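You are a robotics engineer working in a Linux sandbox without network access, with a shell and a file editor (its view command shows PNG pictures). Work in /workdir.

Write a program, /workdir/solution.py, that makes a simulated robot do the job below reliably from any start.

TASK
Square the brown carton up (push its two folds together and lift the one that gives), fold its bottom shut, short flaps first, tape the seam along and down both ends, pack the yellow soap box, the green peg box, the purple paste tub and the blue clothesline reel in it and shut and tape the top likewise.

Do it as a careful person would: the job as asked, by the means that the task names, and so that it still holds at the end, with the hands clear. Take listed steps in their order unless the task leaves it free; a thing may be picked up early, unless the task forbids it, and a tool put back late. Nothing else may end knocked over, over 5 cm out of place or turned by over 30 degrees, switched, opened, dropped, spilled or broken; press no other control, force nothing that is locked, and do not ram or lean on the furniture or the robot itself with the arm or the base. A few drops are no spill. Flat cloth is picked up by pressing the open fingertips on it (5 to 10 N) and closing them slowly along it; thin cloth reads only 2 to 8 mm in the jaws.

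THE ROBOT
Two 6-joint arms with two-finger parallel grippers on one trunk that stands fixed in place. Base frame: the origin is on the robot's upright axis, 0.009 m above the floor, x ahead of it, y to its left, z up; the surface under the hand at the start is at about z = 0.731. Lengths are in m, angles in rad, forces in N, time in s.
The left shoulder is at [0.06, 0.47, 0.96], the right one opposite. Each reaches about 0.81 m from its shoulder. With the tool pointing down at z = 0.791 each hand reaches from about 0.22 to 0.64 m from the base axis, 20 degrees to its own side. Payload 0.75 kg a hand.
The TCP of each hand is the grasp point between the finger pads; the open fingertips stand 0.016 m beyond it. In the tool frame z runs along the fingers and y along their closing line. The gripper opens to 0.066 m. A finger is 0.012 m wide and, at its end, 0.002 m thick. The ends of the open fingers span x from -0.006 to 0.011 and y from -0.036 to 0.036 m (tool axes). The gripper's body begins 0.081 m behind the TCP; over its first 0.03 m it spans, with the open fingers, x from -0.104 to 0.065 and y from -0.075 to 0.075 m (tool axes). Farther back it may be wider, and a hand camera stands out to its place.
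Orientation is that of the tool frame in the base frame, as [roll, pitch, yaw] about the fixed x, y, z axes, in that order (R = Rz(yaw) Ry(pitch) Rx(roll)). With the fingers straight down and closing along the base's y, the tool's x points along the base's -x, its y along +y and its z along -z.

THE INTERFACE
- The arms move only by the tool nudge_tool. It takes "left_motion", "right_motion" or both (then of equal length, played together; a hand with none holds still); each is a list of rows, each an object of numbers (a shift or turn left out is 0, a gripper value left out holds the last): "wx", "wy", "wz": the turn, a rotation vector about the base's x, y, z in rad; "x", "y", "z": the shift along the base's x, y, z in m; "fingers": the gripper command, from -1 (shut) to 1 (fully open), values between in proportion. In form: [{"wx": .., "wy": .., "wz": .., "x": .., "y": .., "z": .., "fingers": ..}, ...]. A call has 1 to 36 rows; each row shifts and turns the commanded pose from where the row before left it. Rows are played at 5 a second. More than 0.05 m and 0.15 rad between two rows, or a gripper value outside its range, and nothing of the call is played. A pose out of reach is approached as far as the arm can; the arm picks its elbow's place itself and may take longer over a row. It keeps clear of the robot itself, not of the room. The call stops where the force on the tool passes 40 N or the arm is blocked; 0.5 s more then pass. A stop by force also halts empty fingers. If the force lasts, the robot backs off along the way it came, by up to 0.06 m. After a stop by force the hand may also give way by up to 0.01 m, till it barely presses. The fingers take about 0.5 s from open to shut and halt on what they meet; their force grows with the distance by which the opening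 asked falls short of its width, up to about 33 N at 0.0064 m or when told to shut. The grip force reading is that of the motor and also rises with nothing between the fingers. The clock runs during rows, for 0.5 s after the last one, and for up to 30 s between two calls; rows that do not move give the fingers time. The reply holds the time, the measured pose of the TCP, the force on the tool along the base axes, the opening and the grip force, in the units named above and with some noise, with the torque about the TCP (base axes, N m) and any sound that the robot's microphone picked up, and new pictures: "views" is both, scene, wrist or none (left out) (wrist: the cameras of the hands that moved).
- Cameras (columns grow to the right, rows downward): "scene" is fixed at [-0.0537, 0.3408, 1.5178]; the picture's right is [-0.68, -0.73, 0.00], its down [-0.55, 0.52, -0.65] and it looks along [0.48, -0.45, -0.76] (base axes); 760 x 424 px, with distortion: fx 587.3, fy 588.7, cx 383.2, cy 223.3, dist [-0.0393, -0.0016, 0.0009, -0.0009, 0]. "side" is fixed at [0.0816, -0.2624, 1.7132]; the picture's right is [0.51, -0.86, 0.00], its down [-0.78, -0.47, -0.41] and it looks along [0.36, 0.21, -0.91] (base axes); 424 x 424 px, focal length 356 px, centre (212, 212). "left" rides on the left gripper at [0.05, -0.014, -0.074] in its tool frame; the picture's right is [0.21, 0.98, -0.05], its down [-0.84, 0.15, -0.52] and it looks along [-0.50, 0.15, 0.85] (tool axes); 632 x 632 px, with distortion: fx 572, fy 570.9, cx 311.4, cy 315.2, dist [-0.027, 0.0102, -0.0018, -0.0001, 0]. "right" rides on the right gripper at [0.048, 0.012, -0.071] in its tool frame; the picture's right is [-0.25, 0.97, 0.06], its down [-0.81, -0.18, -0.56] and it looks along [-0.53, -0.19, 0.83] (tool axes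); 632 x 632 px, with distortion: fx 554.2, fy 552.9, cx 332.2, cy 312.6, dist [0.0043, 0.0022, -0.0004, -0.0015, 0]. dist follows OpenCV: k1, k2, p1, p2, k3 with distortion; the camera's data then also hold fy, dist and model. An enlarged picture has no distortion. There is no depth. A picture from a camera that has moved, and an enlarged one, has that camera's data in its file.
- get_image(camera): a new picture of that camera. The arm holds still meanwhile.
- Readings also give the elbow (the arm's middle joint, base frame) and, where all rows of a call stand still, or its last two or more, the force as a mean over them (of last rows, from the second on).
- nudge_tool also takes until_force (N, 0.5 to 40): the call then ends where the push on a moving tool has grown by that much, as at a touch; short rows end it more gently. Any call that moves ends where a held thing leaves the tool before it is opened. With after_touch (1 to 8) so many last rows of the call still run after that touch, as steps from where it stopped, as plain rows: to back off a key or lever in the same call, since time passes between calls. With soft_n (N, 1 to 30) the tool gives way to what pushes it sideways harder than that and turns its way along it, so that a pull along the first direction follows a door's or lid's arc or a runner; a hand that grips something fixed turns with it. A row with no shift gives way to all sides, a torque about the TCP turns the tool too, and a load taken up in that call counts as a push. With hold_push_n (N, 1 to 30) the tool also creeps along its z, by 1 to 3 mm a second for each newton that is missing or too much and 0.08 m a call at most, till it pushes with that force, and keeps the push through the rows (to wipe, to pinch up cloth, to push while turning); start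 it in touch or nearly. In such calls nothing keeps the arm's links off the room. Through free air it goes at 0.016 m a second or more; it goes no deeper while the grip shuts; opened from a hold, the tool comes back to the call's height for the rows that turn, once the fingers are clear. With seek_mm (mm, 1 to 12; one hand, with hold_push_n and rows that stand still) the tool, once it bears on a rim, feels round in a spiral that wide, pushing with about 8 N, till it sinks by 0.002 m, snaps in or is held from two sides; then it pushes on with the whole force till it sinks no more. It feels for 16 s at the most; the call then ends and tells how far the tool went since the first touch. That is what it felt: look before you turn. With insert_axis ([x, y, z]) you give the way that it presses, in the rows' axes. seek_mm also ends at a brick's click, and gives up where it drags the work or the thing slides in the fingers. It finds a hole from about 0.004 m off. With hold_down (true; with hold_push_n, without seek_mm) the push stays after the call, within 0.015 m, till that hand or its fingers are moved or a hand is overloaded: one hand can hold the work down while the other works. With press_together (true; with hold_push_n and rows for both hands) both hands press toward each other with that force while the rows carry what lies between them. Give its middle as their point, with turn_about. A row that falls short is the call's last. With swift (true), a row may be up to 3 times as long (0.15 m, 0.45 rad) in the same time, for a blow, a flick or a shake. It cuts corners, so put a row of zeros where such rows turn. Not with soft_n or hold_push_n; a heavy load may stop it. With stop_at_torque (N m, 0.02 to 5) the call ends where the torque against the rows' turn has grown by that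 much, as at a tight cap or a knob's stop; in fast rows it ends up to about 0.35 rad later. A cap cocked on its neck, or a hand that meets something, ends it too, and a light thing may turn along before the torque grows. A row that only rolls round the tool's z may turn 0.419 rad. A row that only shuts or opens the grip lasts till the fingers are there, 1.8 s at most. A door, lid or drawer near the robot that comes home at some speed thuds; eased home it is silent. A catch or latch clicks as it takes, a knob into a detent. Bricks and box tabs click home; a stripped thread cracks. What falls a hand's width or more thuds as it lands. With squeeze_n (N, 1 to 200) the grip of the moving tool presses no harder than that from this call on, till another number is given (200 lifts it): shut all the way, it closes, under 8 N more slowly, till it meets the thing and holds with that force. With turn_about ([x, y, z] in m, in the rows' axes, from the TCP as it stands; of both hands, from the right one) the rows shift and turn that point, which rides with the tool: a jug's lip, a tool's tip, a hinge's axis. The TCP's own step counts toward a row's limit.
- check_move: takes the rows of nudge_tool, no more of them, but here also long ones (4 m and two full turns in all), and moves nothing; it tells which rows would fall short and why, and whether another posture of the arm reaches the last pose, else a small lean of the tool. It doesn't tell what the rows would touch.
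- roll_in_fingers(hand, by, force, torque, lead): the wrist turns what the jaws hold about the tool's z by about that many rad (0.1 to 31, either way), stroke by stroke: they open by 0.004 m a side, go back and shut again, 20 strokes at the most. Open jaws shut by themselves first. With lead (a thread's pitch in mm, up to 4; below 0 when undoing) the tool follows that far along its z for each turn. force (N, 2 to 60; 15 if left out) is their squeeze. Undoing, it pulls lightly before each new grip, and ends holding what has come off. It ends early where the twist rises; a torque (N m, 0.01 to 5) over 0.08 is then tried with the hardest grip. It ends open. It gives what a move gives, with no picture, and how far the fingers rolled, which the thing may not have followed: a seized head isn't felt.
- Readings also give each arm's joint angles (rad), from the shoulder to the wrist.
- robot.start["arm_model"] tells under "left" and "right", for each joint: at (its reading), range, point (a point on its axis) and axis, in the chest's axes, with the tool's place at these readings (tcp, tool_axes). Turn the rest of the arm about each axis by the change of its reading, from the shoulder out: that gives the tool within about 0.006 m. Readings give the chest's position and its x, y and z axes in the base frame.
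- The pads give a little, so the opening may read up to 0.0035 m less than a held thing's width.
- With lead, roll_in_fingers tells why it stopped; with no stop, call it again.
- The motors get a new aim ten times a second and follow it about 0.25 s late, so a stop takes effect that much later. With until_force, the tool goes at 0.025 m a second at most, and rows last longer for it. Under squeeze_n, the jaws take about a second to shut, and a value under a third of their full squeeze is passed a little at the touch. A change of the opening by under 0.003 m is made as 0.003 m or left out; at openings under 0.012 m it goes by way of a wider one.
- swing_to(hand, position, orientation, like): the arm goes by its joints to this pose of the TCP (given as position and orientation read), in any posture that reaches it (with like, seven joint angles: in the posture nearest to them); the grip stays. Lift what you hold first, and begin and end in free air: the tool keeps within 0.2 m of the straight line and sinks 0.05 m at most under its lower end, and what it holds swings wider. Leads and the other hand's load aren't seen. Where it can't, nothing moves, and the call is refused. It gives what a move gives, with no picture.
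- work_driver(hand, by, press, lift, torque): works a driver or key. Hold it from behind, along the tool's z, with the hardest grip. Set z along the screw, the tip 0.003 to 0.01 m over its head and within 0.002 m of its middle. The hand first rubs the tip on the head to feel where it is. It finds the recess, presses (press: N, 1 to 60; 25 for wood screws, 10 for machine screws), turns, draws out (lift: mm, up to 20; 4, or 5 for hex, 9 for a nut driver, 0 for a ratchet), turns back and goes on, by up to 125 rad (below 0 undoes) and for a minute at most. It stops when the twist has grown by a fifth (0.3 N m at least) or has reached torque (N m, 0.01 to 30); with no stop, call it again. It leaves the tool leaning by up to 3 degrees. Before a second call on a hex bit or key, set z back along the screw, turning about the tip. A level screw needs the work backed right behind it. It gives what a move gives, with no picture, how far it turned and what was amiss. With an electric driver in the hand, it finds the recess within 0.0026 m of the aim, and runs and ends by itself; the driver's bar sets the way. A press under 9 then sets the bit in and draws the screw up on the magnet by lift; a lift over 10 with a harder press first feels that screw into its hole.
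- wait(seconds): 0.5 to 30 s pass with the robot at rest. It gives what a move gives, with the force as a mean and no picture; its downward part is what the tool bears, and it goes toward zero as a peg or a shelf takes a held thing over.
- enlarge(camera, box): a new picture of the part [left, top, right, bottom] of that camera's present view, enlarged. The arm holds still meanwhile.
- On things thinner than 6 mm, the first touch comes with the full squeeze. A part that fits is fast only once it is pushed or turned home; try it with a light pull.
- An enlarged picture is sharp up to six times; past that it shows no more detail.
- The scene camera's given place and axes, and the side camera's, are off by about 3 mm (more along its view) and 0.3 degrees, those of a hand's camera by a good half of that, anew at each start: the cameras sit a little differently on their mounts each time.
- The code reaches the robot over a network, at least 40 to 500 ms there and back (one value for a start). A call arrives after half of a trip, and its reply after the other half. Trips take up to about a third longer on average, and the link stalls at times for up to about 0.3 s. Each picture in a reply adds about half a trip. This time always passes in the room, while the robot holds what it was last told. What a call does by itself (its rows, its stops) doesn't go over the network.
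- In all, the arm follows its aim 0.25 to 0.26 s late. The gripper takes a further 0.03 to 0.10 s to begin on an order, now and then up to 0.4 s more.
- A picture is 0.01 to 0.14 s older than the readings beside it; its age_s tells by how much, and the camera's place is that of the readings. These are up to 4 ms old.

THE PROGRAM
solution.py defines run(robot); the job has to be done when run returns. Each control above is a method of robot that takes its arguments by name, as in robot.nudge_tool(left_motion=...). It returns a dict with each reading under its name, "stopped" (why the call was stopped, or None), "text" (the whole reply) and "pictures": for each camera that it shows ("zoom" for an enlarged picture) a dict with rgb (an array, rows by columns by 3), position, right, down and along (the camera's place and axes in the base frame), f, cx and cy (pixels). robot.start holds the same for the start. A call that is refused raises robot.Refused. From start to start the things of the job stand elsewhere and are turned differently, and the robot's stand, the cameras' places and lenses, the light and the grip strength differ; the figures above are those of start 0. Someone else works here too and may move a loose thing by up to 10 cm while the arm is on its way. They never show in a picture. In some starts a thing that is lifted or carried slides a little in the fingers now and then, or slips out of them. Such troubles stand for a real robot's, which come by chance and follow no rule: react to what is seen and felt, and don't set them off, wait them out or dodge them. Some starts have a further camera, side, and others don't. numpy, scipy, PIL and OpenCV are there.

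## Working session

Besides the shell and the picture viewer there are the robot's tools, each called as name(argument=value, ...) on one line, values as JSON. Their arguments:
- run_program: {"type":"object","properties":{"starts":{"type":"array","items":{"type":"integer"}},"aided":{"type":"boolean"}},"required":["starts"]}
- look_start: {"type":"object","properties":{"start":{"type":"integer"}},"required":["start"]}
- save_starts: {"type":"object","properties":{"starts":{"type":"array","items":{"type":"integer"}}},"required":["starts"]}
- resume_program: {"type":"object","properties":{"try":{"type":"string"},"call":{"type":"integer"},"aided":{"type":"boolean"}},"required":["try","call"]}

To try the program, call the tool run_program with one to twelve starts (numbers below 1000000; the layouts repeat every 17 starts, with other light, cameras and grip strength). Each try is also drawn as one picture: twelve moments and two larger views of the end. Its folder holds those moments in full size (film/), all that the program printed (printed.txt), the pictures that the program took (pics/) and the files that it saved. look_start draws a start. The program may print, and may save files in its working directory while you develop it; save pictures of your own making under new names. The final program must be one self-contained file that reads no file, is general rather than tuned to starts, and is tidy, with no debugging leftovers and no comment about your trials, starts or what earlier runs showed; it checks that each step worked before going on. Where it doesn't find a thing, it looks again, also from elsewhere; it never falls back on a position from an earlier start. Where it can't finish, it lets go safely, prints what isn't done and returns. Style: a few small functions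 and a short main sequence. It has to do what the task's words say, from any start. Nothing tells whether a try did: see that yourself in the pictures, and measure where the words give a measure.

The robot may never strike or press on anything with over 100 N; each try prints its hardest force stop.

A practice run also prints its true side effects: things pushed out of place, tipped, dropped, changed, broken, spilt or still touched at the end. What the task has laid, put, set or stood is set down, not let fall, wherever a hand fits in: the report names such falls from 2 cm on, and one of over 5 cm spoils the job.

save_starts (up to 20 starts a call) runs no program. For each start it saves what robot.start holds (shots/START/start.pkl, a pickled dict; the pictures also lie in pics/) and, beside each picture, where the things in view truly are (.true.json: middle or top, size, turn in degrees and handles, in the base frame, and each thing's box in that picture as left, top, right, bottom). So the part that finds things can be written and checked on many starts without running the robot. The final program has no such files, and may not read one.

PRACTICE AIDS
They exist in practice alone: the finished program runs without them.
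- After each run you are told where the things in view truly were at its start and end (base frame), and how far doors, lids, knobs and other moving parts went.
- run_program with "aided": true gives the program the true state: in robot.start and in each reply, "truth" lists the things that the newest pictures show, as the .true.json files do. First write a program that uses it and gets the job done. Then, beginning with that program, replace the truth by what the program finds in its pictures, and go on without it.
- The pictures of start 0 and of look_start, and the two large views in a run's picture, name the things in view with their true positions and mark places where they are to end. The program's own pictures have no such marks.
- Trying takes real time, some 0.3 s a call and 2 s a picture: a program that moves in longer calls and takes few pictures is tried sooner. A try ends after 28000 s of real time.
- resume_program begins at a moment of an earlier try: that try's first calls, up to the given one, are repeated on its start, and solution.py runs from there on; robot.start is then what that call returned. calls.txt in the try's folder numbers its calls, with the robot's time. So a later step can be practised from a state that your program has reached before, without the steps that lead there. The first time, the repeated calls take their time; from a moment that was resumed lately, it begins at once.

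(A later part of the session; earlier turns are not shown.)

run_program(starts=[35,36,37,38,39,40,41,42,43,44], aided=true)

```text
start 35: the program ran to its end; ended at 2372 s after 1363 calls; force stops 3, the hardest at 41 N; side effects: none; picture: runs/115_start35/film.png
truly, at the start (base frame, m): brown carton middle [0.456, -0.069, 0.745], turned -94.0 degrees; yellow soap box middle [0.467, 0.218, 0.772], turned -117.0 degrees; brown carton inside top [0.412, -0.065, 0.832], turned -94.0 degrees; green peg box middle [0.539, 0.202, 0.774], turned 79.0 degrees; purple paste tub middle [0.64, 0.15, 0.775], turned 51.0 degrees; blue clothesline reel middle [0.657, 0.239, 0.774], turned 52.0 degrees; brown carton left bottom flap middle [0.369, -0.027, 0.752], turned to 0.0 degrees (shut 90.0, open 0.0); brown carton front bottom flap middle [0.363, -0.062, 0.745], turned to 0.0 degrees (shut 90.0, open 0.0); brown carton left wall middle [0.459, -0.034, 0.752], turned to 2.0 degrees (shut 90.0, open 0.0); brown carton back bottom flap middle [0.35, -0.231, 0.755], turned to 0.0 degrees (shut 90.0, open 0.0); goods board middle [0.554, 0.219, 0.749], turned -96.0 degrees; brown carton back wall middle [0.444, -0.238, 0.755], turned to 178.0 degrees (shut 90.0, open 0.0); brown carton right bottom flap middle [0.351, -0.267, 0.748], turned to -0.0 degrees (shut 90.0, open 0.0); brown carton left top flap middle [0.548, -0.04, 0.752], turned to 0.0 degrees (shut 90.0, open 0.0); brown carton right wall middle [0.441, -0.273, 0.748], turned to 2.0 degrees (shut 90.0, open 0.0); brown carton front top flap middle [0.55, -0.076, 0.745], turned to 0.0 degrees (shut 90.0, open 0.0)
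truly, at the end (base frame, m): brown carton middle [0.439, -0.089, 0.795], turned -77.0 degrees; red tape gun middle [0.536, -0.489, 0.772], turned 68.0 degrees; brown carton left top flap middle [0.338, -0.034, 0.842], turned to 90.0 degrees (shut 90.0, open 0.0); brown carton left wall middle [0.327, 0.008, 0.795], turned to 88.8 degrees (shut 90.0, open 0.0); brown carton back top flap middle [0.313, -0.122, 0.846], turned to 90.3 degrees (shut 90.0, open 0.0); brown carton back wall middle [0.271, -0.132, 0.795], turned to 91.2 degrees (shut 90.0, open 0.0); brown carton right wall middle [0.384, -0.229, 0.795], turned to 88.8 degrees (shut 90.0, open 0.0); brown carton front top flap middle [0.397, -0.099, 0.846], turned to 90.3 degrees (shut 90.0, open 0.0); brown carton right top flap middle [0.373, -0.187, 0.839], turned to 93.8 degrees (shut 90.0, open 0.0)
truly, parts that move: brown carton left bottom flap turns from 90 (shut) to 0 (open) degrees: 0 at the start, 0 to 102.6 on the way, 89.7 at the end; brown carton front bottom flap turns from 90 (shut) to 0 (open) degrees: 0 at the start, 0 to 90.3 on the way, 90 at the end; brown carton left wall turns from 90 (shut) to 0 (open) degrees: 2 at the start, 2 to 135 on the way, 88.8 at the end; brown carton back bottom flap turns from 90 (shut) to 0 (open) degrees: 0 at the start, -11.5 to 90.3 on the way, 90 at the end; brown carton back wall turns from 90 (shut) to 0 (open) degrees: 178 at the start, 45 to 178 on the way, 91.2 at the end; brown carton right bottom flap turns from 90 (shut) to 0 (open) degrees: -0 at the start, -0 to 155.1 on the way, 89.7 at the end; brown carton left top flap turns from 90 (shut) to 0 (open) degrees: 0 at the start, -40.5 to 98 on the way, 90 at the end; brown carton right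 wall turns from 90 (shut) to 0 (open) degrees: 2 at the start, 2 to 135 on the way, 88.8 at the end
!! 584 the peg box is not as expected ['pack:167', 'put_in:155', 'look:87', 'look:520']
!! 690 the clothesline reel is not between the fingers ['pack:167', 'put_in:150', 'pick:78']
!! 814 the carton is not as expected ['fold_shut:106', 'see_carton:18', 'look:87', 'look:520']
!! 1027 the right hand cannot reach its work ['tape_top:555', 'tape:448', 'tape_left_end:400', 'onward:437']
!! 1104 the right hand cannot reach its work ['tape_top:555', 'tape:450', 'go:50', 'go:417']
!! 1183 the right hand cannot reach its work ['tape_top:555', 'tape:450', 'go:50', 'go:417']
!! 1262 the right hand cannot reach its work ['tape_top:555', 'tape:450', 'go:50', 'go:417']
!! 1341 the right hand cannot reach its work ['tape_top:555', 'tape:450', 'go:50', 'go:417']
FAILED 1363 taping the top

start 36: the program ran to its end; ended at 1396 s after 591 calls; force stops 0; side effects: none; picture: runs/115_start36/film.png
truly, at the start (base frame, m): brown carton middle [0.428, -0.156, 0.75], turned -88.0 degrees; yellow soap box middle [0.361, 0.157, 0.778], turned 102.0 degrees; brown carton inside top [0.384, -0.157, 0.837], turned -88.0 degrees; green peg box middle [0.445, 0.143, 0.78], turned -70.0 degrees; purple paste tub middle [0.524, 0.208, 0.782], turned -58.0 degrees; blue clothesline reel middle [0.53, 0.122, 0.78], turned -150.0 degrees; brown carton left bottom flap middle [0.337, -0.124, 0.757], turned to 0.0 degrees (shut 90.0, open 0.0); brown carton front bottom flap middle [0.334, -0.159, 0.75], turned to 0.0 degrees (shut 90.0, open 0.0); goods board middle [0.456, 0.161, 0.755], turned -80.0 degrees; brown carton left wall middle [0.427, -0.121, 0.757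], turned to 2.0 degrees (shut 90.0, open 0.0); brown carton back bottom flap middle [0.341, -0.329, 0.76], turned to 0.0 degrees (shut 90.0, open 0.0); brown carton left top flap middle [0.517, -0.117, 0.757], turned to 0.0 degrees (shut 90.0, open 0.0); brown carton back wall middle [0.435, -0.326, 0.76], turned to 178.0 degrees (shut 90.0, open 0.0); brown carton front top flap middle [0.522, -0.152, 0.75], turned to 0.0 degrees (shut 90.0, open 0.0); brown carton right bottom flap middle [0.346, -0.364, 0.753], turned to -0.0 degrees (shut 90.0, open 0.0); brown carton right wall middle [0.436, -0.361, 0.753], turned to 2.0 degrees (shut 90.0, open 0.0)
truly, at the end (base frame, m): brown carton middle [0.268, -0.272, 0.885], turned -71.0 degrees; yellow soap box middle [0.361, 0.157, 0.778], turned 102.0 degrees; brown carton inside top [0.35, -0.243, 0.93], turned -71.0 degrees; green peg box middle [0.445, 0.143, 0.78], turned -70.0 degrees; purple paste tub middle [0.524, 0.208, 0.782], turned -58.0 degrees; blue clothesline reel middle [0.53, 0.122, 0.78], turned -150.0 degrees; red tape gun middle [0.482, -0.636, 0.777], turned -38.0 degrees; brown carton right wall middle [0.391, -0.361, 0.885], turned to 88.0 degrees (shut 90.0, open 0.0); brown carton right top flap middle [0.391, -0.361, 0.795], turned to 0.0 degrees (shut 90.0, open 0.0); brown carton left wall middle [0.311, -0.131, 0.885], turned to 88.0 degrees (shut 90.0, open 0.0); brown carton left bottom flap middle [0.323, -0.172, 0.932], turned to 90.0 degrees (shut 90.0, open 0.0); brown carton right bottom flap middle [0.378, -0.32, 0.929], turned to 94.2 degrees (shut 90.0, open 0.0); brown carton left top flap middle [0.311, -0.132, 0.795], turned to 1.4 degrees (shut 90.0, open 0.0); brown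 carton front bottom flap middle [0.308, -0.258, 0.935], turned to 90.2 degrees (shut 90.0, open 0.0); brown carton back bottom flap middle [0.393, -0.234, 0.935], turned to 90.2 degrees (shut 90.0, open 0.0); brown carton back wall middle [0.433, -0.22, 0.885], turned to 92.0 degrees (shut 90.0, open 0.0)
truly, parts that move: brown carton left bottom flap turns from 90 (shut) to 0 (open) degrees: 0 at the start, 0 to 102.7 on the way, 90 at the end; brown carton front bottom flap turns from 90 (shut) to 0 (open) degrees: 0 at the start, 0 to 90.3 on the way, 90.2 at the end; brown carton left wall turns from 90 (shut) to 0 (open) degrees: 2 at the start, 2 to 134.4 on the way, 88 at the end; brown carton back bottom flap turns from 90 (shut) to 0 (open) degrees: 0 at the start, -12.1 to 90.3 on the way, 90.2 at the end; brown carton left top flap turns from 90 (shut) to 0 (open) degrees: 0 at the start, 0 to 1.4 on the way, 1.4 at the end; brown carton back wall turns from 90 (shut) to 0 (open) degrees: 178 at the start, 45.6 to 178 on the way, 92 at the end; brown carton front top flap turns from 90 (shut) to 0 (open) degrees: 0 at the start, -0.3 to 1.6 on the way, 0.8 at the end; brown carton right bottom flap turns from 90 (shut) to 0 (open) degrees: -0 at the start, -0 to 154.5 on the way, 94.2 at the end
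!! 357 the gun does not lie in its place ['tape_bottom:551', 'tape:452', 'put_gun:324', 'lay_gun:317']
!! 415 the gun does not lie in its place ['tape_bottom:551', 'tape:452', 'put_gun:324', 'lay_gun:317']
!! 473 the gun does not lie in its place ['tape_bottom:551', 'tape:452', 'put_gun:324', 'lay_gun:317']
!! 531 the gun does not lie in its place ['tape_bottom:551', 'tape:452', 'put_gun:324', 'lay_gun:317']
!! 589 the gun does not lie in its place ['tape_bottom:551', 'tape:452', 'put_gun:324', 'lay_gun:317']
FAILED 591 taping the bottom

start 37: the program ran to its end; ended at 1938 s after 1195 calls; force stops 0; side effects: none; picture: runs/115_start37/film.png
truly, at the start (base frame, m): brown carton middle [0.41, -0.124, 0.737], turned -92.0 degrees; yellow soap box middle [0.619, 0.153, 0.765], turned -93.0 degrees; brown carton inside top [0.365, -0.122, 0.823], turned -92.0 degrees; green peg box middle [0.537, 0.202, 0.767], turned -78.0 degrees; purple paste tub middle [0.446, 0.25, 0.766], turned -120.0 degrees; blue clothesline reel middle [0.455, 0.144, 0.764], turned -168.0 degrees; brown carton left bottom flap middle [0.321, -0.085, 0.744], turned to 0.0 degrees (shut 90.0, open 0.0); brown carton front bottom flap middle [0.316, -0.12, 0.737], turned to 0.0 degrees (shut 90.0, open 0.0); brown carton left wall middle [0.411, -0.089, 0.744], turned to 2.0 degrees (shut 90.0, open 0.0); brown carton back bottom flap middle [0.31, -0.29, 0.746], turned to 0.0 degrees (shut 90.0, open 0.0); brown carton back wall middle [0.403, -0.294, 0.746], turned to 178.0 degrees (shut 90.0, open 0.0); brown carton left top flap middle [0.501, -0.092, 0.744], turned to 0.0 degrees (shut 90.0, open 0.0); brown carton front top flap middle [0.504, -0.127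, 0.737], turned to 0.0 degrees (shut 90.0, open 0.0); brown carton back top flap middle [0.497, -0.297, 0.746], turned to 0.0 degrees (shut 90.0, open 0.0); goods board middle [0.535, 0.187, 0.741], turned 83.0 degrees
truly, at the end (base frame, m): brown carton middle [0.443, -0.232, 0.787], turned -82.0 degrees; yellow soap box middle [0.3, -0.19, 0.76], turned -81.0 degrees; blue clothesline reel middle [0.308, -0.271, 0.758], turned 99.0 degrees; brown carton left top flap middle [0.348, -0.169, 0.834], turned to 90.0 degrees (shut 90.0, open 0.0); brown carton right wall middle [0.374, -0.368, 0.787], turned to 87.7 degrees (shut 90.0, open 0.0); brown carton right top flap middle [0.367, -0.325, 0.83], turned to 94.9 degrees (shut 90.0, open 0.0); brown carton left wall middle [0.34, -0.126, 0.787], turned to 87.7 degrees (shut 90.0, open 0.0); brown carton back top flap middle [0.315, -0.256, 0.838], turned to 90.2 degrees (shut 90.0, open 0.0); red tape gun middle [0.489, -0.524, 0.764], turned 48.0 degrees; brown carton front top flap middle [0.4, -0.238, 0.838], turned to 90.3 degrees (shut 90.0, open 0.0); brown carton right bottom flap middle [0.367, -0.325, 0.74], turned to 89.7 degrees (shut 90.0, open 0.0); brown carton back wall middle [0.272, -0.262, 0.787], turned to 92.3 degrees (shut 90.0, open 0.0)
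truly, parts that move: brown carton left bottom flap turns from 90 (shut) to 0 (open) degrees: 0 at the start, 0 to 102.4 on the way, 89.7 at the end; brown carton front bottom flap turns from 90 (shut) to 0 (open) degrees: 0 at the start, -0.5 to 90.3 on the way, 90 at the end; brown carton left wall turns from 90 (shut) to 0 (open) degrees: 2 at the start, 2 to 133.8 on the way, 87.7 at the end; brown carton back bottom flap turns from 90 (shut) to 0 (open) degrees: 0 at the start, -11.4 to 90.3 on the way, 90 at the end; brown carton back wall turns from 90 (shut) to 0 (open) degrees: 178 at the start, 46.2 to 178 on the way, 92.3 at the end; brown carton left top flap turns from 90 (shut) to 0 (open) degrees: 0 at the start, -2.5 to 102.7 on the way, 90 at the end; brown carton front top flap turns from 90 (shut) to 0 (open) degrees: 0 at the start, -1.3 to 90.3 on the way, 90.3 at the end; brown carton back top flap turns from 90 (shut) to 0 (open) degrees: 0 at the start, -0.5 to 90.3 on the way, 90.2 at the end
!! 500 the soap box is not between the fingers ['pack:167', 'put_in:149', 'hand_over:124', 'pick:78']
!! 1028 the tape has a gap ['tape_top:555', 'tape:454']

start 38: the program ran to its end; ended at 1866 s after 1149 calls; force stops 1, the hardest at 44 N; side effects: none; picture: runs/115_start38/film.png
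truly, at the start (base frame, m): brown carton middle [0.425, -0.099, 0.738], turned -49.0 degrees; yellow soap box middle [0.351, 0.234, 0.766], turned 105.0 degrees; brown carton inside top [0.391, -0.128, 0.825], turned -49.0 degrees; green peg box middle [0.462, 0.274, 0.768], turned -63.0 degrees; purple paste tub middle [0.319, 0.146, 0.768], turned 121.0 degrees; blue clothesline reel middle [0.262, 0.195, 0.767], turned 159.0 degrees; brown carton left bottom flap middle [0.334, -0.131, 0.745], turned to 0.0 degrees (shut 90.0, open 0.0); goods board middle [0.37, 0.233, 0.742], turned 131.0 degrees; brown carton front bottom flap middle [0.354, -0.16, 0.738], turned to 0.0 degrees (shut 90.0, open 0.0); brown carton left wall middle [0.402, -0.072, 0.745], turned to 2.0 degrees (shut 90.0, open 0.0); brown carton back bottom flap middle [0.464, -0.289, 0.748], turned to 0.0 degrees (shut 90.0, open 0.0); brown carton left top flap middle [0.47, -0.014, 0.745], turned to 0.0 degrees (shut 90.0, open 0.0); brown carton front top flap middle [0.496, -0.038, 0.738], turned to 0.0 degrees (shut 90.0, open 0.0); brown carton back wall middle [0.536, -0.228, 0.748], turned to 178.0 degrees (shut 90.0, open 0.0); brown carton back top flap middle [0.607, -0.166, 0.748], turned to 0.0 degrees (shut 90.0, open 0.0); carton leaflet middle [0.723, 0.054, 0.869], turned -50.0 degrees
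truly, at the end (base frame, m): brown carton middle [0.519, -0.186, 0.789], turned -77.0 degrees; blue clothesline reel middle [0.386, -0.233, 0.761], turned -78.0 degrees; brown carton right top flap middle [0.451, -0.285, 0.834], turned to 92.7 degrees (shut 90.0, open 0.0); brown carton right wall middle [0.462, -0.327, 0.789], turned to 87.7 degrees (shut 90.0, open 0.0); goods board middle [0.37, 0.233, 0.742], turned 131.0 degrees; brown carton left wall middle [0.408, -0.09, 0.789], turned to 87.7 degrees (shut 90.0, open 0.0); brown carton left top flap middle [0.419, -0.131, 0.836], turned to 90.0 degrees (shut 90.0, open 0.0); brown carton back top flap middle [0.393, -0.221, 0.839], turned to 90.2 degrees (shut 90.0, open 0.0); brown carton back wall middle [0.351, -0.231, 0.789], turned to 92.3 degrees (shut 90.0, open 0.0); brown carton right bottom flap middle [0.451, -0.285, 0.742], turned to 89.7 degrees (shut 90.0, open 0.0); brown carton front top flap middle [0.477, -0.195, 0.839], turned to 90.3 degrees (shut 90.0, open 0.0)
truly, parts that move: brown carton left bottom flap turns from 90 (shut) to 0 (open) degrees: 0 at the start, 0 to 102.2 on the way, 89.7 at the end; brown carton front bottom flap turns from 90 (shut) to 0 (open) degrees: 0 at the start, 0 to 90.3 on the way, 90 at the end; brown carton left wall turns from 90 (shut) to 0 (open) degrees: 2 at the start, 2 to 133.8 on the way, 87.7 at the end; brown carton back bottom flap turns from 90 (shut) to 0 (open) degrees: 0 at the start, -7.8 to 90.3 on the way, 90 at the end; brown carton left top flap turns from 90 (shut) to 0 (open) degrees: 0 at the start, 0 to 102.8 on the way, 90 at the end; brown carton front top flap turns from 90 (shut) to 0 (open) degrees: 0 at the start, 0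 to 90.3 on the way, 90.3 at the end; brown carton back wall turns from 90 (shut) to 0 (open) degrees: 178 at the start, 46.2 to 178 on the way, 92.3 at the end; brown carton back top flap turns from 90 (shut) to 0 (open) degrees: 0 at the start, -0.7 to 90.3 on the way, 90.2 at the end
!! 978 the tape has a gap ['tape_top:555', 'tape:454']

start 39: the program ran to its end; ended at 2308 s after 1343 calls; force stops 0; side effects: none; picture: runs/115_start39/film.png
truly, at the start (base frame, m): brown carton middle [0.429, -0.085, 0.744], turned -92.0 degrees; yellow soap box middle [0.455, 0.213, 0.772], turned 85.0 degrees; brown carton inside top [0.385, -0.084, 0.831], turned -92.0 degrees; green peg box middle [0.558, 0.206, 0.774], turned -37.0 degrees; purple paste tub middle [0.629, 0.265, 0.774], turned 51.0 degrees; blue clothesline reel middle [0.656, 0.163, 0.774], turned 21.0 degrees; brown carton left bottom flap middle [0.341, -0.047, 0.751], turned to 0.0 degrees (shut 90.0, open 0.0); brown carton front bottom flap middle [0.336, -0.082, 0.744], turned to 0.0 degrees (shut 90.0, open 0.0); brown carton left wall middle [0.431, -0.05, 0.751], turned to 2.0 degrees (shut 90.0, open 0.0); brown carton left top flap middle [0.52, -0.054, 0.751], turned to 0.0 degrees (shut 90.0, open 0.0); brown carton back bottom flap middle [0.329, -0.252, 0.754], turned to 0.0 degrees (shut 90.0, open 0.0); brown carton front top flap middle [0.523, -0.089, 0.744], turned to 0.0 degrees (shut 90.0, open 0.0); brown carton back wall middle [0.423, -0.255, 0.754], turned to 178.0 degrees (shut 90.0, open 0.0); brown carton back top flap middle [0.517, -0.259, 0.754], turned to 0.0 degrees (shut 90.0, open 0.0); goods board middle [0.553, 0.207, 0.749],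 turned -85.0 degrees; carton leaflet middle [0.736, -0.197, 0.875], turned -89.0 degrees
truly, at the end (base frame, m): brown carton middle [0.444, -0.225, 0.795], turned -80.0 degrees; brown carton left wall middle [0.338, -0.123, 0.795], turned to 87.8 degrees (shut 90.0, open 0.0); brown carton left top flap middle [0.347, -0.165, 0.842], turned to 90.0 degrees (shut 90.0, open 0.0); brown carton right top flap middle [0.372, -0.321, 0.838], turned to 94.2 degrees (shut 90.0, open 0.0); brown carton right wall middle [0.381, -0.363, 0.795], turned to 87.8 degrees (shut 90.0, open 0.0); brown carton back top flap middle [0.317, -0.254, 0.845], turned to 90.2 degrees (shut 90.0, open 0.0); brown carton back wall middle [0.274, -0.262, 0.795], turned to 92.2 degrees (shut 90.0, open 0.0); red tape gun middle [0.468, -0.5, 0.771], turned -26.0 degrees; brown carton right bottom flap middle [0.372, -0.321, 0.748], turned to 89.7 degrees (shut 90.0, open 0.0); brown carton front top flap middle [0.402, -0.232, 0.845], turned to 90.3 degrees (shut 90.0, open 0.0)
truly, parts that move: brown carton left bottom flap turns from 90 (shut) to 0 (open) degrees: 0 at the start, 0 to 100.4 on the way, 89.7 at the end; brown carton front bottom flap turns from 90 (shut) to 0 (open) degrees: 0 at the start, 0 to 90.3 on the way, 90 at the end; brown carton left wall turns from 90 (shut) to 0 (open) degrees: 2 at the start, 2 to 134.3 on the way, 87.8 at the end; brown carton left top flap turns from 90 (shut) to 0 (open) degrees: 0 at the start, -3.7 to 90 on the way, 90 at the end; brown carton back bottom flap turns from 90 (shut) to 0 (open) degrees: 0 at the start, -12.4 to 90.3 on the way, 90 at the end; brown carton front top flap turns from 90 (shut) to 0 (open) degrees: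 0 at the start, -1.3 to 90.3 on the way, 90.3 at the end; brown carton back wall turns from 90 (shut) to 0 (open) degrees: 178 at the start, 45.7 to 178 on the way, 92.2 at the end; brown carton back top flap turns from 90 (shut) to 0 (open) degrees: 0 at the start, -1.5 to 90.3 on the way, 90.2 at the end
!! 387 the tape has a gap ['tape_bottom:551', 'tape:454']
!! 480 the gun does not lie in its place ['tape_bottom:551', 'tape:452', 'put_gun:324', 'lay_gun:317']
!! 539 the gun does not lie in its place ['tape_bottom:551', 'tape:452', 'put_gun:324', 'lay_gun:317']
!! 1130 the gun does not lie in its place ['tape_top:555', 'tape:452', 'put_gun:324', 'lay_gun:317']
!! 1200 the gun does not lie in its place ['tape_top:555', 'tape:452', 'put_gun:324', 'lay_gun:317']
!! 1260 the gun does not lie in its place ['tape_top:555', 'tape:452', 'put_gun:324', 'lay_gun:317']

start 40: the program ran to its end; ended at 2174 s after 1045 calls; force stops 0; side effects: none; picture: runs/115_start40/film.png
truly, at the start (base frame, m): brown carton middle [0.413, 0.004, 0.74], turned -94.0 degrees; yellow soap box middle [0.679, 0.199, 0.767], turned 80.0 degrees; brown carton inside top [0.368, 0.007, 0.827], turned -94.0 degrees; green peg box middle [0.605, 0.246, 0.769], turned -109.0 degrees; purple paste tub middle [0.51, 0.189, 0.768], turned 122.0 degrees; blue clothesline reel middle [0.516, 0.293, 0.769], turned -163.0 degrees; brown carton front bottom flap middle [0.319, 0.01, 0.74], turned to -0.1 degrees (shut 90.0, open 0.0); brown carton left bottom flap middle [0.326, 0.045, 0.747], turned to 0.1 degrees (shut 90.0, open 0.0); brown carton back bottom flap middle [0.307, -0.159, 0.75], turned to 0.1 degrees (shut 90.0, open 0.0); brown carton left wall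 middle [0.415, 0.039, 0.747], turned to 2.0 degrees (shut 90.0, open 0.0); brown carton back wall middle [0.401, -0.166, 0.75], turned to 178.0 degrees (shut 90.0, open 0.0); brown carton front top flap middle [0.506, -0.003, 0.74], turned to -0.1 degrees (shut 90.0, open 0.0); brown carton left top flap middle [0.505, 0.032, 0.747], turned to 0.1 degrees (shut 90.0, open 0.0); brown carton back top flap middle [0.494, -0.172, 0.75], turned to 0.1 degrees (shut 90.0, open 0.0); goods board middle [0.602, 0.23, 0.744], turned 73.0 degrees; carton leaflet middle [0.714, -0.162, 0.871], turned -92.0 degrees
truly, at the end (base frame, m): brown carton middle [0.445, -0.177, 0.791], turned -77.0 degrees; blue clothesline reel middle [0.325, -0.223, 0.763], turned 163.0 degrees; red tape gun middle [0.379, -0.513, 0.767], turned -34.0 degrees; brown carton left wall middle [0.333, -0.081, 0.791], turned to 88.2 degrees (shut 90.0, open 0.0); brown carton right wall middle [0.389, -0.318, 0.791], turned to 88.2 degrees (shut 90.0, open 0.0); brown carton right top flap middle [0.378, -0.277, 0.835], turned to 93.9 degrees (shut 90.0, open 0.0); brown carton left top flap middle [0.344, -0.123, 0.838], turned to 90.0 degrees (shut 90.0, open 0.0); brown carton back top flap middle [0.319, -0.212, 0.841], turned to 90.2 degrees (shut 90.0, open 0.0); brown carton right bottom flap middle [0.378, -0.276, 0.744], turned to 89.7 degrees (shut 90.0, open 0.0); brown carton back wall middle [0.277, -0.222, 0.791], turned to 91.8 degrees (shut 90.0, open 0.0); brown carton front top flap middle [0.403, -0.187, 0.841], turned to 90.2 degrees (shut 90.0, open 0.0); brown carton front bottom flap middle [0.403, -0.187, 0.74], turned to 90.0 degrees (shut 90.0, open 0.0)
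truly, parts that move: brown carton front bottom flap turns from 90 (shut) to 0 (open) degrees: -0.1 at the start, -0.1 to 90.3 on the way, 90 at the end; brown carton left bottom flap turns from 90 (shut) to 0 (open) degrees: 0.1 at the start, 0.1 to 100 on the way, 89.7 at the end; brown carton back bottom flap turns from 90 (shut) to 0 (open) degrees: 0.1 at the start, -11.9 to 90.3 on the way, 90 at the end; brown carton left wall turns from 90 (shut) to 0 (open) degrees: 2 at the start, 2 to 135 on the way, 88.2 at the end; brown carton back wall turns from 90 (shut) to 0 (open) degrees: 178 at the start, 45 to 178 on the way, 91.8 at the end; brown carton front top flap turns from 90 (shut) to 0 (open) degrees: -0.1 at the start, -0.5 to 90.3 on the way, 90.2 at the end; brown carton left top flap turns from 90 (shut) to 0 (open) degrees: 0.1 at the start, 0 to 100.8 on the way, 90 at the end; brown carton back top flap turns from 90 (shut) to 0 (open) degrees: 0.1 at the start, -0.2 to 90.3 on the way, 90.2 at the end
!! 367 the gun does not lie in its place ['tape_bottom:551', 'tape:452', 'put_gun:324', 'lay_gun:317']
!! 422 the gun does not lie in its place ['tape_bottom:551', 'tape:452', 'put_gun:324', 'lay_gun:317']

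start 41: the program ran to its end; ended at 1787 s after 914 calls; force stops 0; side effects: none; picture: runs/115_start41/film.png
truly, at the start (base frame, m): brown carton middle [0.445, -0.163, 0.751], turned -79.0 degrees; yellow soap box middle [0.453, 0.132, 0.78], turned 92.0 degrees; brown carton inside top [0.401, -0.172, 0.838], turned -79.0 degrees; green peg box middle [0.56, 0.113, 0.782], turned -79.0 degrees; purple paste tub middle [0.648, 0.16, 0.782], turned 83.0 degrees; blue clothesline reel middle [0.649, 0.081, 0.781], turned 25.0 degrees; brown carton front bottom flap middle [0.353, -0.181, 0.751], turned to 0.0 degrees (shut 90.0, open 0.0); brown carton left bottom flap middle [0.35, -0.146, 0.758], turned to 0.0 degrees (shut 90.0, open 0.0); brown carton back bottom flap middle [0.385, -0.348, 0.761], turned to 0.0 degrees (shut 90.0, open 0.0); brown carton left wall middle [0.438, -0.129, 0.758], turned to 2.0 degrees (shut 90.0, open 0.0); brown carton back wall middle [0.477, -0.33, 0.761], turned to 178.0 degrees (shut 90.0, open 0.0); brown carton left top flap middle [0.527, -0.112, 0.758], turned to 0.0 degrees (shut 90.0, open 0.0); brown carton front top flap middle [0.537, -0.145, 0.751], turned to 0.0 degrees (shut 90.0, open 0.0); brown carton back top flap middle [0.569, -0.312, 0.761], turned to 0.0 degrees (shut 90.0, open 0.0); red tape gun middle [0.512, -0.59, 0.778], turned 38.0 degrees
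truly, at the end (base frame, m): brown carton middle [0.453, -0.199, 0.802], turned -76.0 degrees; brown carton right top flap middle [0.388, -0.301, 0.845], turned to 94.9 degrees (shut 90.0, open 0.0); brown carton right wall middle [0.4, -0.342, 0.802], turned to 87.8 degrees (shut 90.0, open 0.0); brown carton back top flap middle [0.328, -0.238, 0.852], turned to 90.2 degrees (shut 90.0, open 0.0); red tape gun middle [0.516, -0.582, 0.778], turned 38.0 degrees; brown carton back wall middle [0.286, -0.248, 0.802], turned to 92.2 degrees (shut 90.0, open 0.0); brown carton right bottom flap middle [0.388, -0.3, 0.755], turned to 89.7 degrees (shut 90.0, open 0.0); brown carton left wall middle [0.339, -0.106, 0.802], turned to 87.8 degrees (shut 90.0, open 0.0); brown carton front top flap middle [0.411, -0.21, 0.852], turned to 90.3 degrees (shut 90.0, open 0.0); brown carton left top flap middle [0.351, -0.147, 0.849], turned to 90.0 degrees (shut 90.0, open 0.0); brown carton back bottom flap middle [0.328, -0.238, 0.751], turned to 90.0 degrees (shut 90.0, open 0.0)
truly, parts that move: brown carton front bottom flap turns from 90 (shut) to 0 (open) degrees: 0 at the start, 0 to 90.3 on the way, 90 at the end; brown carton left bottom flap turns from 90 (shut) to 0 (open) degrees: 0 at the start, 0 to 101 on the way, 89.7 at the end; brown carton back bottom flap turns from 90 (shut) to 0 (open) degrees: 0 at the start, -11.4 to 90.3 on the way, 90 at the end; brown carton left wall turns from 90 (shut) to 0 (open) degrees: 2 at the start, 2 to 135 on the way, 87.8 at the end; brown carton back wall turns from 90 (shut) to 0 (open) degrees: 178 at the start, 45 to 178 on the way, 92.2 at the end; brown carton left top flap turns from 90 (shut) to 0 (open) degrees: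 0 at the start, 0 to 102.7 on the way, 90 at the end; brown carton front top flap turns from 90 (shut) to 0 (open) degrees: 0 at the start, -0.1 to 90.3 on the way, 90.3 at the end; brown carton back top flap turns from 90 (shut) to 0 (open) degrees: 0 at the start, -1.5 to 90.3 on the way, 90.2 at the end

start 42: the program ran to its end; ended at 1646 s after 926 calls; force stops 1, the hardest at 45 N; side effects: none; picture: runs/115_start42/film.png
truly, at the start (base frame, m): brown carton middle [0.357, -0.05, 0.742], turned -83.0 degrees; yellow soap box middle [0.432, 0.212, 0.769], turned 99.0 degrees; brown carton inside top [0.313, -0.055, 0.829], turned -83.0 degrees; green peg box middle [0.508, 0.22, 0.771], turned -67.0 degrees; purple paste tub middle [0.353, 0.178, 0.771], turned 96.0 degrees; blue clothesline reel middle [0.348, 0.305, 0.77], turned 179.0 degrees; brown carton left bottom flap middle [0.264, -0.026, 0.749], turned to 0.0 degrees (shut 90.0, open 0.0); brown carton front bottom flap middle [0.264, -0.061, 0.742], turned to 0.0 degrees (shut 90.0, open 0.0); brown carton left wall middle [0.353, -0.015, 0.749], turned to 2.0 degrees (shut 90.0, open 0.0); goods board middle [0.438, 0.227, 0.746], turned 84.0 degrees; brown carton left top flap middle [0.442, -0.004, 0.749], turned to 0.0 degrees (shut 90.0, open 0.0); brown carton front top flap middle [0.45, -0.039, 0.742], turned to 0.0 degrees (shut 90.0, open 0.0); brown carton back bottom flap middle [0.284, -0.23, 0.752], turned to 0.0 degrees (shut 90.0, open 0.0); brown carton back wall middle [0.377, -0.218, 0.752], turned to 178.0 degrees (shut 90.0, open 0.0); brown carton back top flap middle [0.47, -0.207, 0.752], turned to 0.0 degrees (shut 90.0, open 0.0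)
truly, at the end (base frame, m): brown carton middle [0.433, -0.234, 0.793], turned -81.0 degrees; goods board middle [0.438, 0.227, 0.746], turned 84.0 degrees; brown carton left wall middle [0.329, -0.129, 0.793], turned to 88.4 degrees (shut 90.0, open 0.0); brown carton right top flap middle [0.358, -0.327, 0.838], turned to 92.4 degrees (shut 90.0, open 0.0); brown carton right wall middle [0.365, -0.37, 0.793], turned to 88.4 degrees (shut 90.0, open 0.0); brown carton left top flap middle [0.336, -0.171, 0.84], turned to 90.0 degrees (shut 90.0, open 0.0); brown carton back top flap middle [0.304, -0.258, 0.843], turned to 90.2 degrees (shut 90.0, open 0.0); red tape gun middle [0.45, -0.504, 0.77], turned 24.0 degrees; brown carton left bottom flap middle [0.336, -0.171, 0.746], turned to 89.7 degrees (shut 90.0, open 0.0); brown carton back wall middle [0.262, -0.264, 0.793], turned to 91.6 degrees (shut 90.0, open 0.0); brown carton front top flap middle [0.39, -0.24, 0.843], turned to 90.3 degrees (shut 90.0, open 0.0); brown carton right bottom flap middle [0.358, -0.327, 0.746], turned to 89.7 degrees (shut 90.0, open 0.0); brown carton front bottom flap middle [0.39, -0.24, 0.742], turned to 90.0 degrees (shut 90.0, open 0.0); carton leaflet middle [0.714, 0.027, 0.873], turned -84.0 degrees
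truly, parts that move: brown carton left bottom flap turns from 90 (shut) to 0 (open) degrees: 0 at the start, 0 to 100.7 on the way, 89.7 at the end; brown carton front bottom flap turns from 90 (shut) to 0 (open) degrees: 0 at the start, -0.1 to 90.3 on the way, 90 at the end; brown carton left wall turns from 90 (shut) to 0 (open) degrees: 2 at the start, 2 to 135 on the way, 88.4 at the end; brown carton left top flap turns from 90 (shut) to 0 (open) degrees: 0 at the start, -3.9 to 98.9 on the way, 90 at the end; brown carton front top flap turns from 90 (shut) to 0 (open) degrees: 0 at the start, 0 to 90.3 on the way, 90.3 at the end; brown carton back bottom flap turns from 90 (shut) to 0 (open) degrees: 0 at the start, -11.4 to 90.3 on the way, 90 at the end; brown carton back wall turns from 90 (shut) to 0 (open) degrees: 178 at the start, 45 to 178 on the way, 91.6 at the end; brown carton back top flap turns from 90 (shut) to 0 (open) degrees: 0 at the start, -1.4 to 90.3 on the way, 90.2 at the end

start 43: the program ran to its end; ended at 1976 s after 1099 calls; force stops 0; side effects: none; picture: runs/115_start43/film.png
truly, at the start (base frame, m): brown carton middle [0.383, -0.171, 0.741], turned -106.0 degrees; yellow soap box middle [0.514, 0.088, 0.767], turned 103.0 degrees; brown carton inside top [0.34, -0.158, 0.828], turned -106.0 degrees; green peg box middle [0.41, 0.095, 0.769], turned 127.0 degrees; purple paste tub middle [0.335, 0.171, 0.769], turned 105.0 degrees; blue clothesline reel middle [0.337, 0.067, 0.77], turned 125.0 degrees; brown carton left wall middle [0.392, -0.137, 0.748], turned to 2.0 degrees (shut 90.0, open 0.0); brown carton left bottom flap middle [0.306, -0.112, 0.748], turned to 0.0 degrees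 (shut 90.0, open 0.0); brown carton front bottom flap middle [0.293, -0.145, 0.741], turned to 0.0 degrees (shut 90.0, open 0.0); brown carton back wall middle [0.336, -0.334, 0.751], turned to 178.0 degrees (shut 90.0, open 0.0); brown carton left top flap middle [0.479, -0.161, 0.748], turned to 0.0 degrees (shut 90.0, open 0.0); goods board middle [0.414, 0.088, 0.745], turned 82.0 degrees; brown carton front top flap middle [0.473, -0.196, 0.741], turned to 0.0 degrees (shut 90.0, open 0.0); brown carton back bottom flap middle [0.246, -0.308, 0.751], turned to 0.0 degrees (shut 90.0, open 0.0); brown carton back top flap middle [0.427, -0.36, 0.751], turned to 0.0 degrees (shut 90.0, open 0.0); carton leaflet middle [0.665, -0.288, 0.872], turned -97.0 degrees
truly, at the end (base frame, m): brown carton middle [0.432, -0.238, 0.792], turned -83.0 degrees; brown carton right top flap middle [0.355, -0.33, 0.835], turned to 94.9 degrees (shut 90.0, open 0.0); red tape gun middle [0.301, -0.546, 0.768], turned -55.0 degrees; brown carton left wall middle [0.331, -0.131, 0.792], turned to 87.8 degrees (shut 90.0, open 0.0); brown carton right wall middle [0.361, -0.373, 0.792], turned to 87.8 degrees (shut 90.0, open 0.0); brown carton left top flap middle [0.338, -0.174, 0.838], turned to 90.0 degrees (shut 90.0, open 0.0); goods board middle [0.414, 0.088, 0.745], turned 82.0 degrees; brown carton back top flap middle [0.303, -0.26, 0.842], turned to 90.2 degrees (shut 90.0, open 0.0); brown carton back wall middle [0.261, -0.266, 0.791], turned to 92.2 degrees (shut 90.0, open 0.0); brown carton front top flap middle [0.389, -0.243, 0.842], turned to 90.2 degrees (shut 90.0, open 0.0); brown carton right bottom flap middle [0.355, -0.33, 0.745], turned to 89.7 degrees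 (shut 90.0, open 0.0); brown carton back bottom flap middle [0.303, -0.26, 0.741], turned to 90.0 degrees (shut 90.0, open 0.0)
truly, parts that move: brown carton left wall turns from 90 (shut) to 0 (open) degrees: 2 at the start, 2 to 132.8 on the way, 87.8 at the end; brown carton left bottom flap turns from 90 (shut) to 0 (open) degrees: 0 at the start, 0 to 101.8 on the way, 89.7 at the end; brown carton front bottom flap turns from 90 (shut) to 0 (open) degrees: 0 at the start, 0 to 90.3 on the way, 90 at the end; brown carton back wall turns from 90 (shut) to 0 (open) degrees: 178 at the start, 47.2 to 178 on the way, 92.2 at the end; brown carton left top flap turns from 90 (shut) to 0 (open) degrees: 0 at the start, 0 to 98.8 on the way, 90 at the end; brown carton front top flap turns from 90 (shut) to 0 (open) degrees: 0 at the start, -1.4 to 90.3 on the way, 90.2 at the end; brown carton back bottom flap turns from 90 (shut) to 0 (open) degrees: 0 at the start, -11.8 to 90.3 on the way, 90 at the end; brown carton back top flap turns from 90 (shut) to 0 (open) degrees: 0 at the start, -0.4 to 90.3 on the way, 90.2 at the end
!! 388 the right arm does not get to its place ['tape_bottom:551', 'tape:452', 'put_gun:323', 'go:50', 'go:424', 'travel:471']
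!! 1000 the tape has a gap ['tape_top:555', 'tape:454']

start 44: the program ran to its end; ended at 2048 s after 1309 calls; force stops 0; side effects: none; picture: runs/115_start44/film.png
truly, at the start (base frame, m): brown carton middle [0.373, -0.131, 0.745], turned -88.0 degrees; yellow soap box middle [0.299, 0.107, 0.773], turned 97.0 degrees; brown carton inside top [0.329, -0.133, 0.832], turned -88.0 degrees; green peg box middle [0.377, 0.131, 0.775], turned 104.0 degrees; purple paste tub middle [0.476, 0.108, 0.773], turned -38.0 degrees; blue clothesline reel middle [0.44, 0.171, 0.773], turned 173.0 degrees; brown carton back wall middle [0.381, -0.301, 0.755], turned to 178.0 degrees (shut 90.0, open 0.0); goods board middle [0.392, 0.115, 0.749], turned -82.0 degrees; brown carton back bottom flap middle [0.287, -0.305, 0.755], turned to 0.0 degrees (shut 90.0, open 0.0); brown carton left wall middle [0.372, -0.096, 0.752], turned to 2.0 degrees (shut 90.0, open 0.0); brown carton front bottom flap middle [0.28, -0.135, 0.745], turned to 0.0 degrees (shut 90.0, open 0.0); brown carton left bottom flap middle [0.282, -0.1, 0.752], turned to 0.0 degrees (shut 90.0, open 0.0); brown carton back top flap middle [0.474, -0.297, 0.755], turned to 0.0 degrees (shut 90.0, open 0.0); brown carton front top flap middle [0.467, -0.127, 0.745], turned to 0.0 degrees (shut 90.0, open 0.0); brown carton left top flap middle [0.462, -0.092, 0.752], turned to 0.0 degrees (shut 90.0, open 0.0); carton leaflet middle [0.706, -0.221, 0.876], turned -91.0 degrees
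truly, at the end (base frame, m): brown carton middle [0.443, -0.232, 0.796], turned -81.0 degrees; brown carton right wall middle [0.377, -0.369, 0.796], turned to 87.8 degrees (shut 90.0, open 0.0); brown carton right top flap middle [0.369, -0.327, 0.838], turned to 95.6 degrees (shut 90.0, open 0.0); goods board middle [0.392, 0.115, 0.749], turned -82.0 degrees; brown carton left wall middle [0.338, -0.129, 0.796], turned to 87.8 degrees (shut 90.0, open 0.0); red tape gun middle [0.445, -0.604, 0.772], turned 25.0 degrees; brown carton left top flap middle [0.347, -0.171, 0.843], turned to 90.0 degrees (shut 90.0, open 0.0); brown carton back top flap middle [0.315, -0.259, 0.846], turned to 90.2 degrees (shut 90.0, open 0.0); brown carton right bottom flap middle [0.369, -0.327, 0.749], turned to 89.7 degrees (shut 90.0, open 0.0); brown carton back wall middle [0.273, -0.266, 0.796], turned to 92.2 degrees (shut 90.0, open 0.0); brown carton front top flap middle [0.4, -0.239, 0.846], turned to 90.3 degrees (shut 90.0, open 0.0)
truly, parts that move: brown carton back wall turns from 90 (shut) to 0 (open) degrees: 178 at the start, 47.3 to 178 on the way, 92.2 at the end; brown carton back bottom flap turns from 90 (shut) to 0 (open) degrees: 0 at the start, -10.9 to 90.3 on the way, 90 at the end; brown carton left wall turns from 90 (shut) to 0 (open) degrees: 2 at the start, 2 to 132.7 on the way, 87.8 at the end; brown carton front bottom flap turns from 90 (shut) to 0 (open) degrees: 0 at the start, 0 to 90.3 on the way, 90 at the end; brown carton left bottom flap turns from 90 (shut) to 0 (open) degrees: 0 at the start, 0 to 102.2 on the way, 89.7 at the end; brown carton back top flap turns from 90 (shut) to 0 (open) degrees: 0 at the start, -0.5 to 90.3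 on the way, 90.2 at the end; brown carton front top flap turns from 90 (shut) to 0 (open) degrees: 0 at the start, -0.6 to 90.3 on the way, 90.3 at the end; brown carton left top flap turns from 90 (shut) to 0 (open) degrees: 0 at the start, -3 to 99.8 on the way, 90 at the end
!! 442 the tape has a gap ['tape_bottom:551', 'tape:454']
!! 633 the tape has a gap ['tape_bottom:551', 'tape:454']
```

```bash
cd /workdir; for n in 35 36 37 38 39 40 41 42 43 44; do echo "$n: $(grep -o '^== [0-9]*' runs/115_start$n/log.txt | tr -d '=\n') sq$(grep -c square runs/115_start$n/log.txt)"; done; for n in 37 38 39 43 44; do echo $n; grep -B1 "tape has a gap" runs/115_start$n/log.txt | grep tint; done; grep -h -o "\[[0-9]*\] [a-z /]*stopped.\{0,90\}\|\[[0-9]*\] [a-z]* hand out of reach.\{0,160\}" runs/115_start*/log.txt | cut -c1-200
```

```text
35:  50 132 159 283 410 437 512 591 655 738 950 sq2
36:  50 86 117 240 sq1
37:  51 147 188 313 435 460 583 629 697 761 887 1195 sq2
38:  53 124 155 279 410 435 507 583 649 711 830 1149 sq2
39:  50 86 118 238 613 637 709 778 842 903 1022 1343 sq1
40:  51 92 134 257 490 515 629 673 738 799 924 1045 sq1
41:  53 89 115 234 360 387 459 534 598 663 787 914 sq1
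42:  53 91 134 257 380 405 480 549 615 679 802 926 sq1
43:  53 137 169 290 467 492 564 631 701 736 862 1099 sq1
44:  53 136 179 302 804 829 867 932 998 1065 1190 1309 sq2
37
   tint 58 58 56 56 56 55 13 1 1 34 54 56 57 56 57 56 54 54 53 101 95 88 77 75 75
38
   tint 56 55 54 54 53 53 54 54 54 55 55 54 54 54 54 57 27 0 0 64 64 62 1 69 73
39
   tint 65 64 67 67 68 64 61 63 63 63 70 62 64 62 63 62 63 63 66 78 72 72 113 25 3
43
   tint 52 54 53 53 53 54 53 53 55 56 57 59 58 58 57 56 55 55 56 66 66 71 82 19 5
44
   tint 47 47 46 46 46 46 46 46 47 46 46 46 46 47 34 19 0 7 45 64 63 65 63 61 62
   tint 47 47 47 47 46 46 46 46 47 47 46 46 46 46 33 25 7 7 49 64 65 66 64 63 62
[201] stopped in row 3 (right hand): the held thing left the tool
[757] stopped in row 2 (right hand): the force on the tool passed its limit at 41 N (the readings are f
[775] stopped in row 1 (right hand): the force on the tool passed its limit at 41 N (the readings are f
[805] stopped in row 3 (right hand): the force on the tool passed its limit at 40 N (the readings are f
[870] stopped in row 1 (right hand): the held thing left the tool
[159] stopped in row 2 (right hand): the held thing left the tool
[231] stopped in row 2 (right hand): the held thing left the tool
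[803] stopped in row 2 (right hand): the held thing left the tool
[198] stopped in row 3 (right hand): the held thing left the tool
[378] stopped in row 2 (left hand): the force on the tool passed its limit at 44 N (the readings are fr
[754] stopped in row 1 (right hand): the held thing left the tool
[176] stopped in row 2 (right hand): the held thing left the tool
[843] stopped in row 3 (right hand): the held thing left the tool
[707] stopped in row 3 (right hand): the held thing left the tool
[66] stopped in row 4 (left hand): the force on the tool passed its limit at 45 N (the readings are fr
[176] stopped in row 2 (right hand): the held thing left the tool
[723] stopped in row 2 (right hand): the held thing left the tool
[210] stopped in row 1 (right hand): the held thing left the tool
[385] right hand out of reach, approached as far as the arm can: row 10 (row 10: the arm can't take that pose from this posture; short by 0.01 m and 0.052 r
[387] right hand out of reach, approached as far as the arm can: row 24 (row 24: the arm is stretched; short by 0.015 m and 0.087 rad)
[388] right hand out of reach, approached as far as the arm can: row 21 (row 21: the arm can't take that pose from this posture; short by 0.004 m and 0.035 
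[400] right hand out of reach, approached as far as the arm can: row 33 (row 33: the arm would meet the robot's body; short by 0.003 m and 0.017 rad)
[401] right hand out of reach, approached as far as the arm can: row 1 (row 1: the arm would meet the robot's body; short by 0.007 m and 0.017 rad)
[402] right hand out of reach, approached as far as the arm can: row 1 (row 1: the arm would meet the robot's body; short by 0.004 m and 0.017 rad)
[778] stopped in row 3 (right hand): the held thing left the tool
[962] right hand out of reach, approached as far as the arm can: row 26 (row 26: the arm would meet the robot's body; short by 0.006 m and 0.0 rad)
[963] right hand out of reach, approached as far as the arm can: row 1 (row 1: the arm would meet the robot's body; short by 0.01 m and 0.017 rad)
[964] right hand out of reach, approached as far as the arm can: row 1 (row 1: the arm would meet the robot's body; short by 0.004 m and 0.017 rad)
[1081] right hand out of reach, approached as far as the arm can: row 11 (row 11: the arm would meet the robot's body; short by 0.004 m and 0.017 rad)
[1082] right hand out of reach, approached as far as the arm can: row 1 (row 1: the arm would meet the robot's body; short by 0.009 m and 0.0 rad)
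[1083] right hand out of reach, approached as far as the arm can: row 1 (row 1: the arm would meet the robot's body; short by 0.004 m and 0.017 rad)
[222] stopped in row 1 (right hand): the held thing left the tool
[1109] stopped in row 2 (right hand): the held thing left the tool
```

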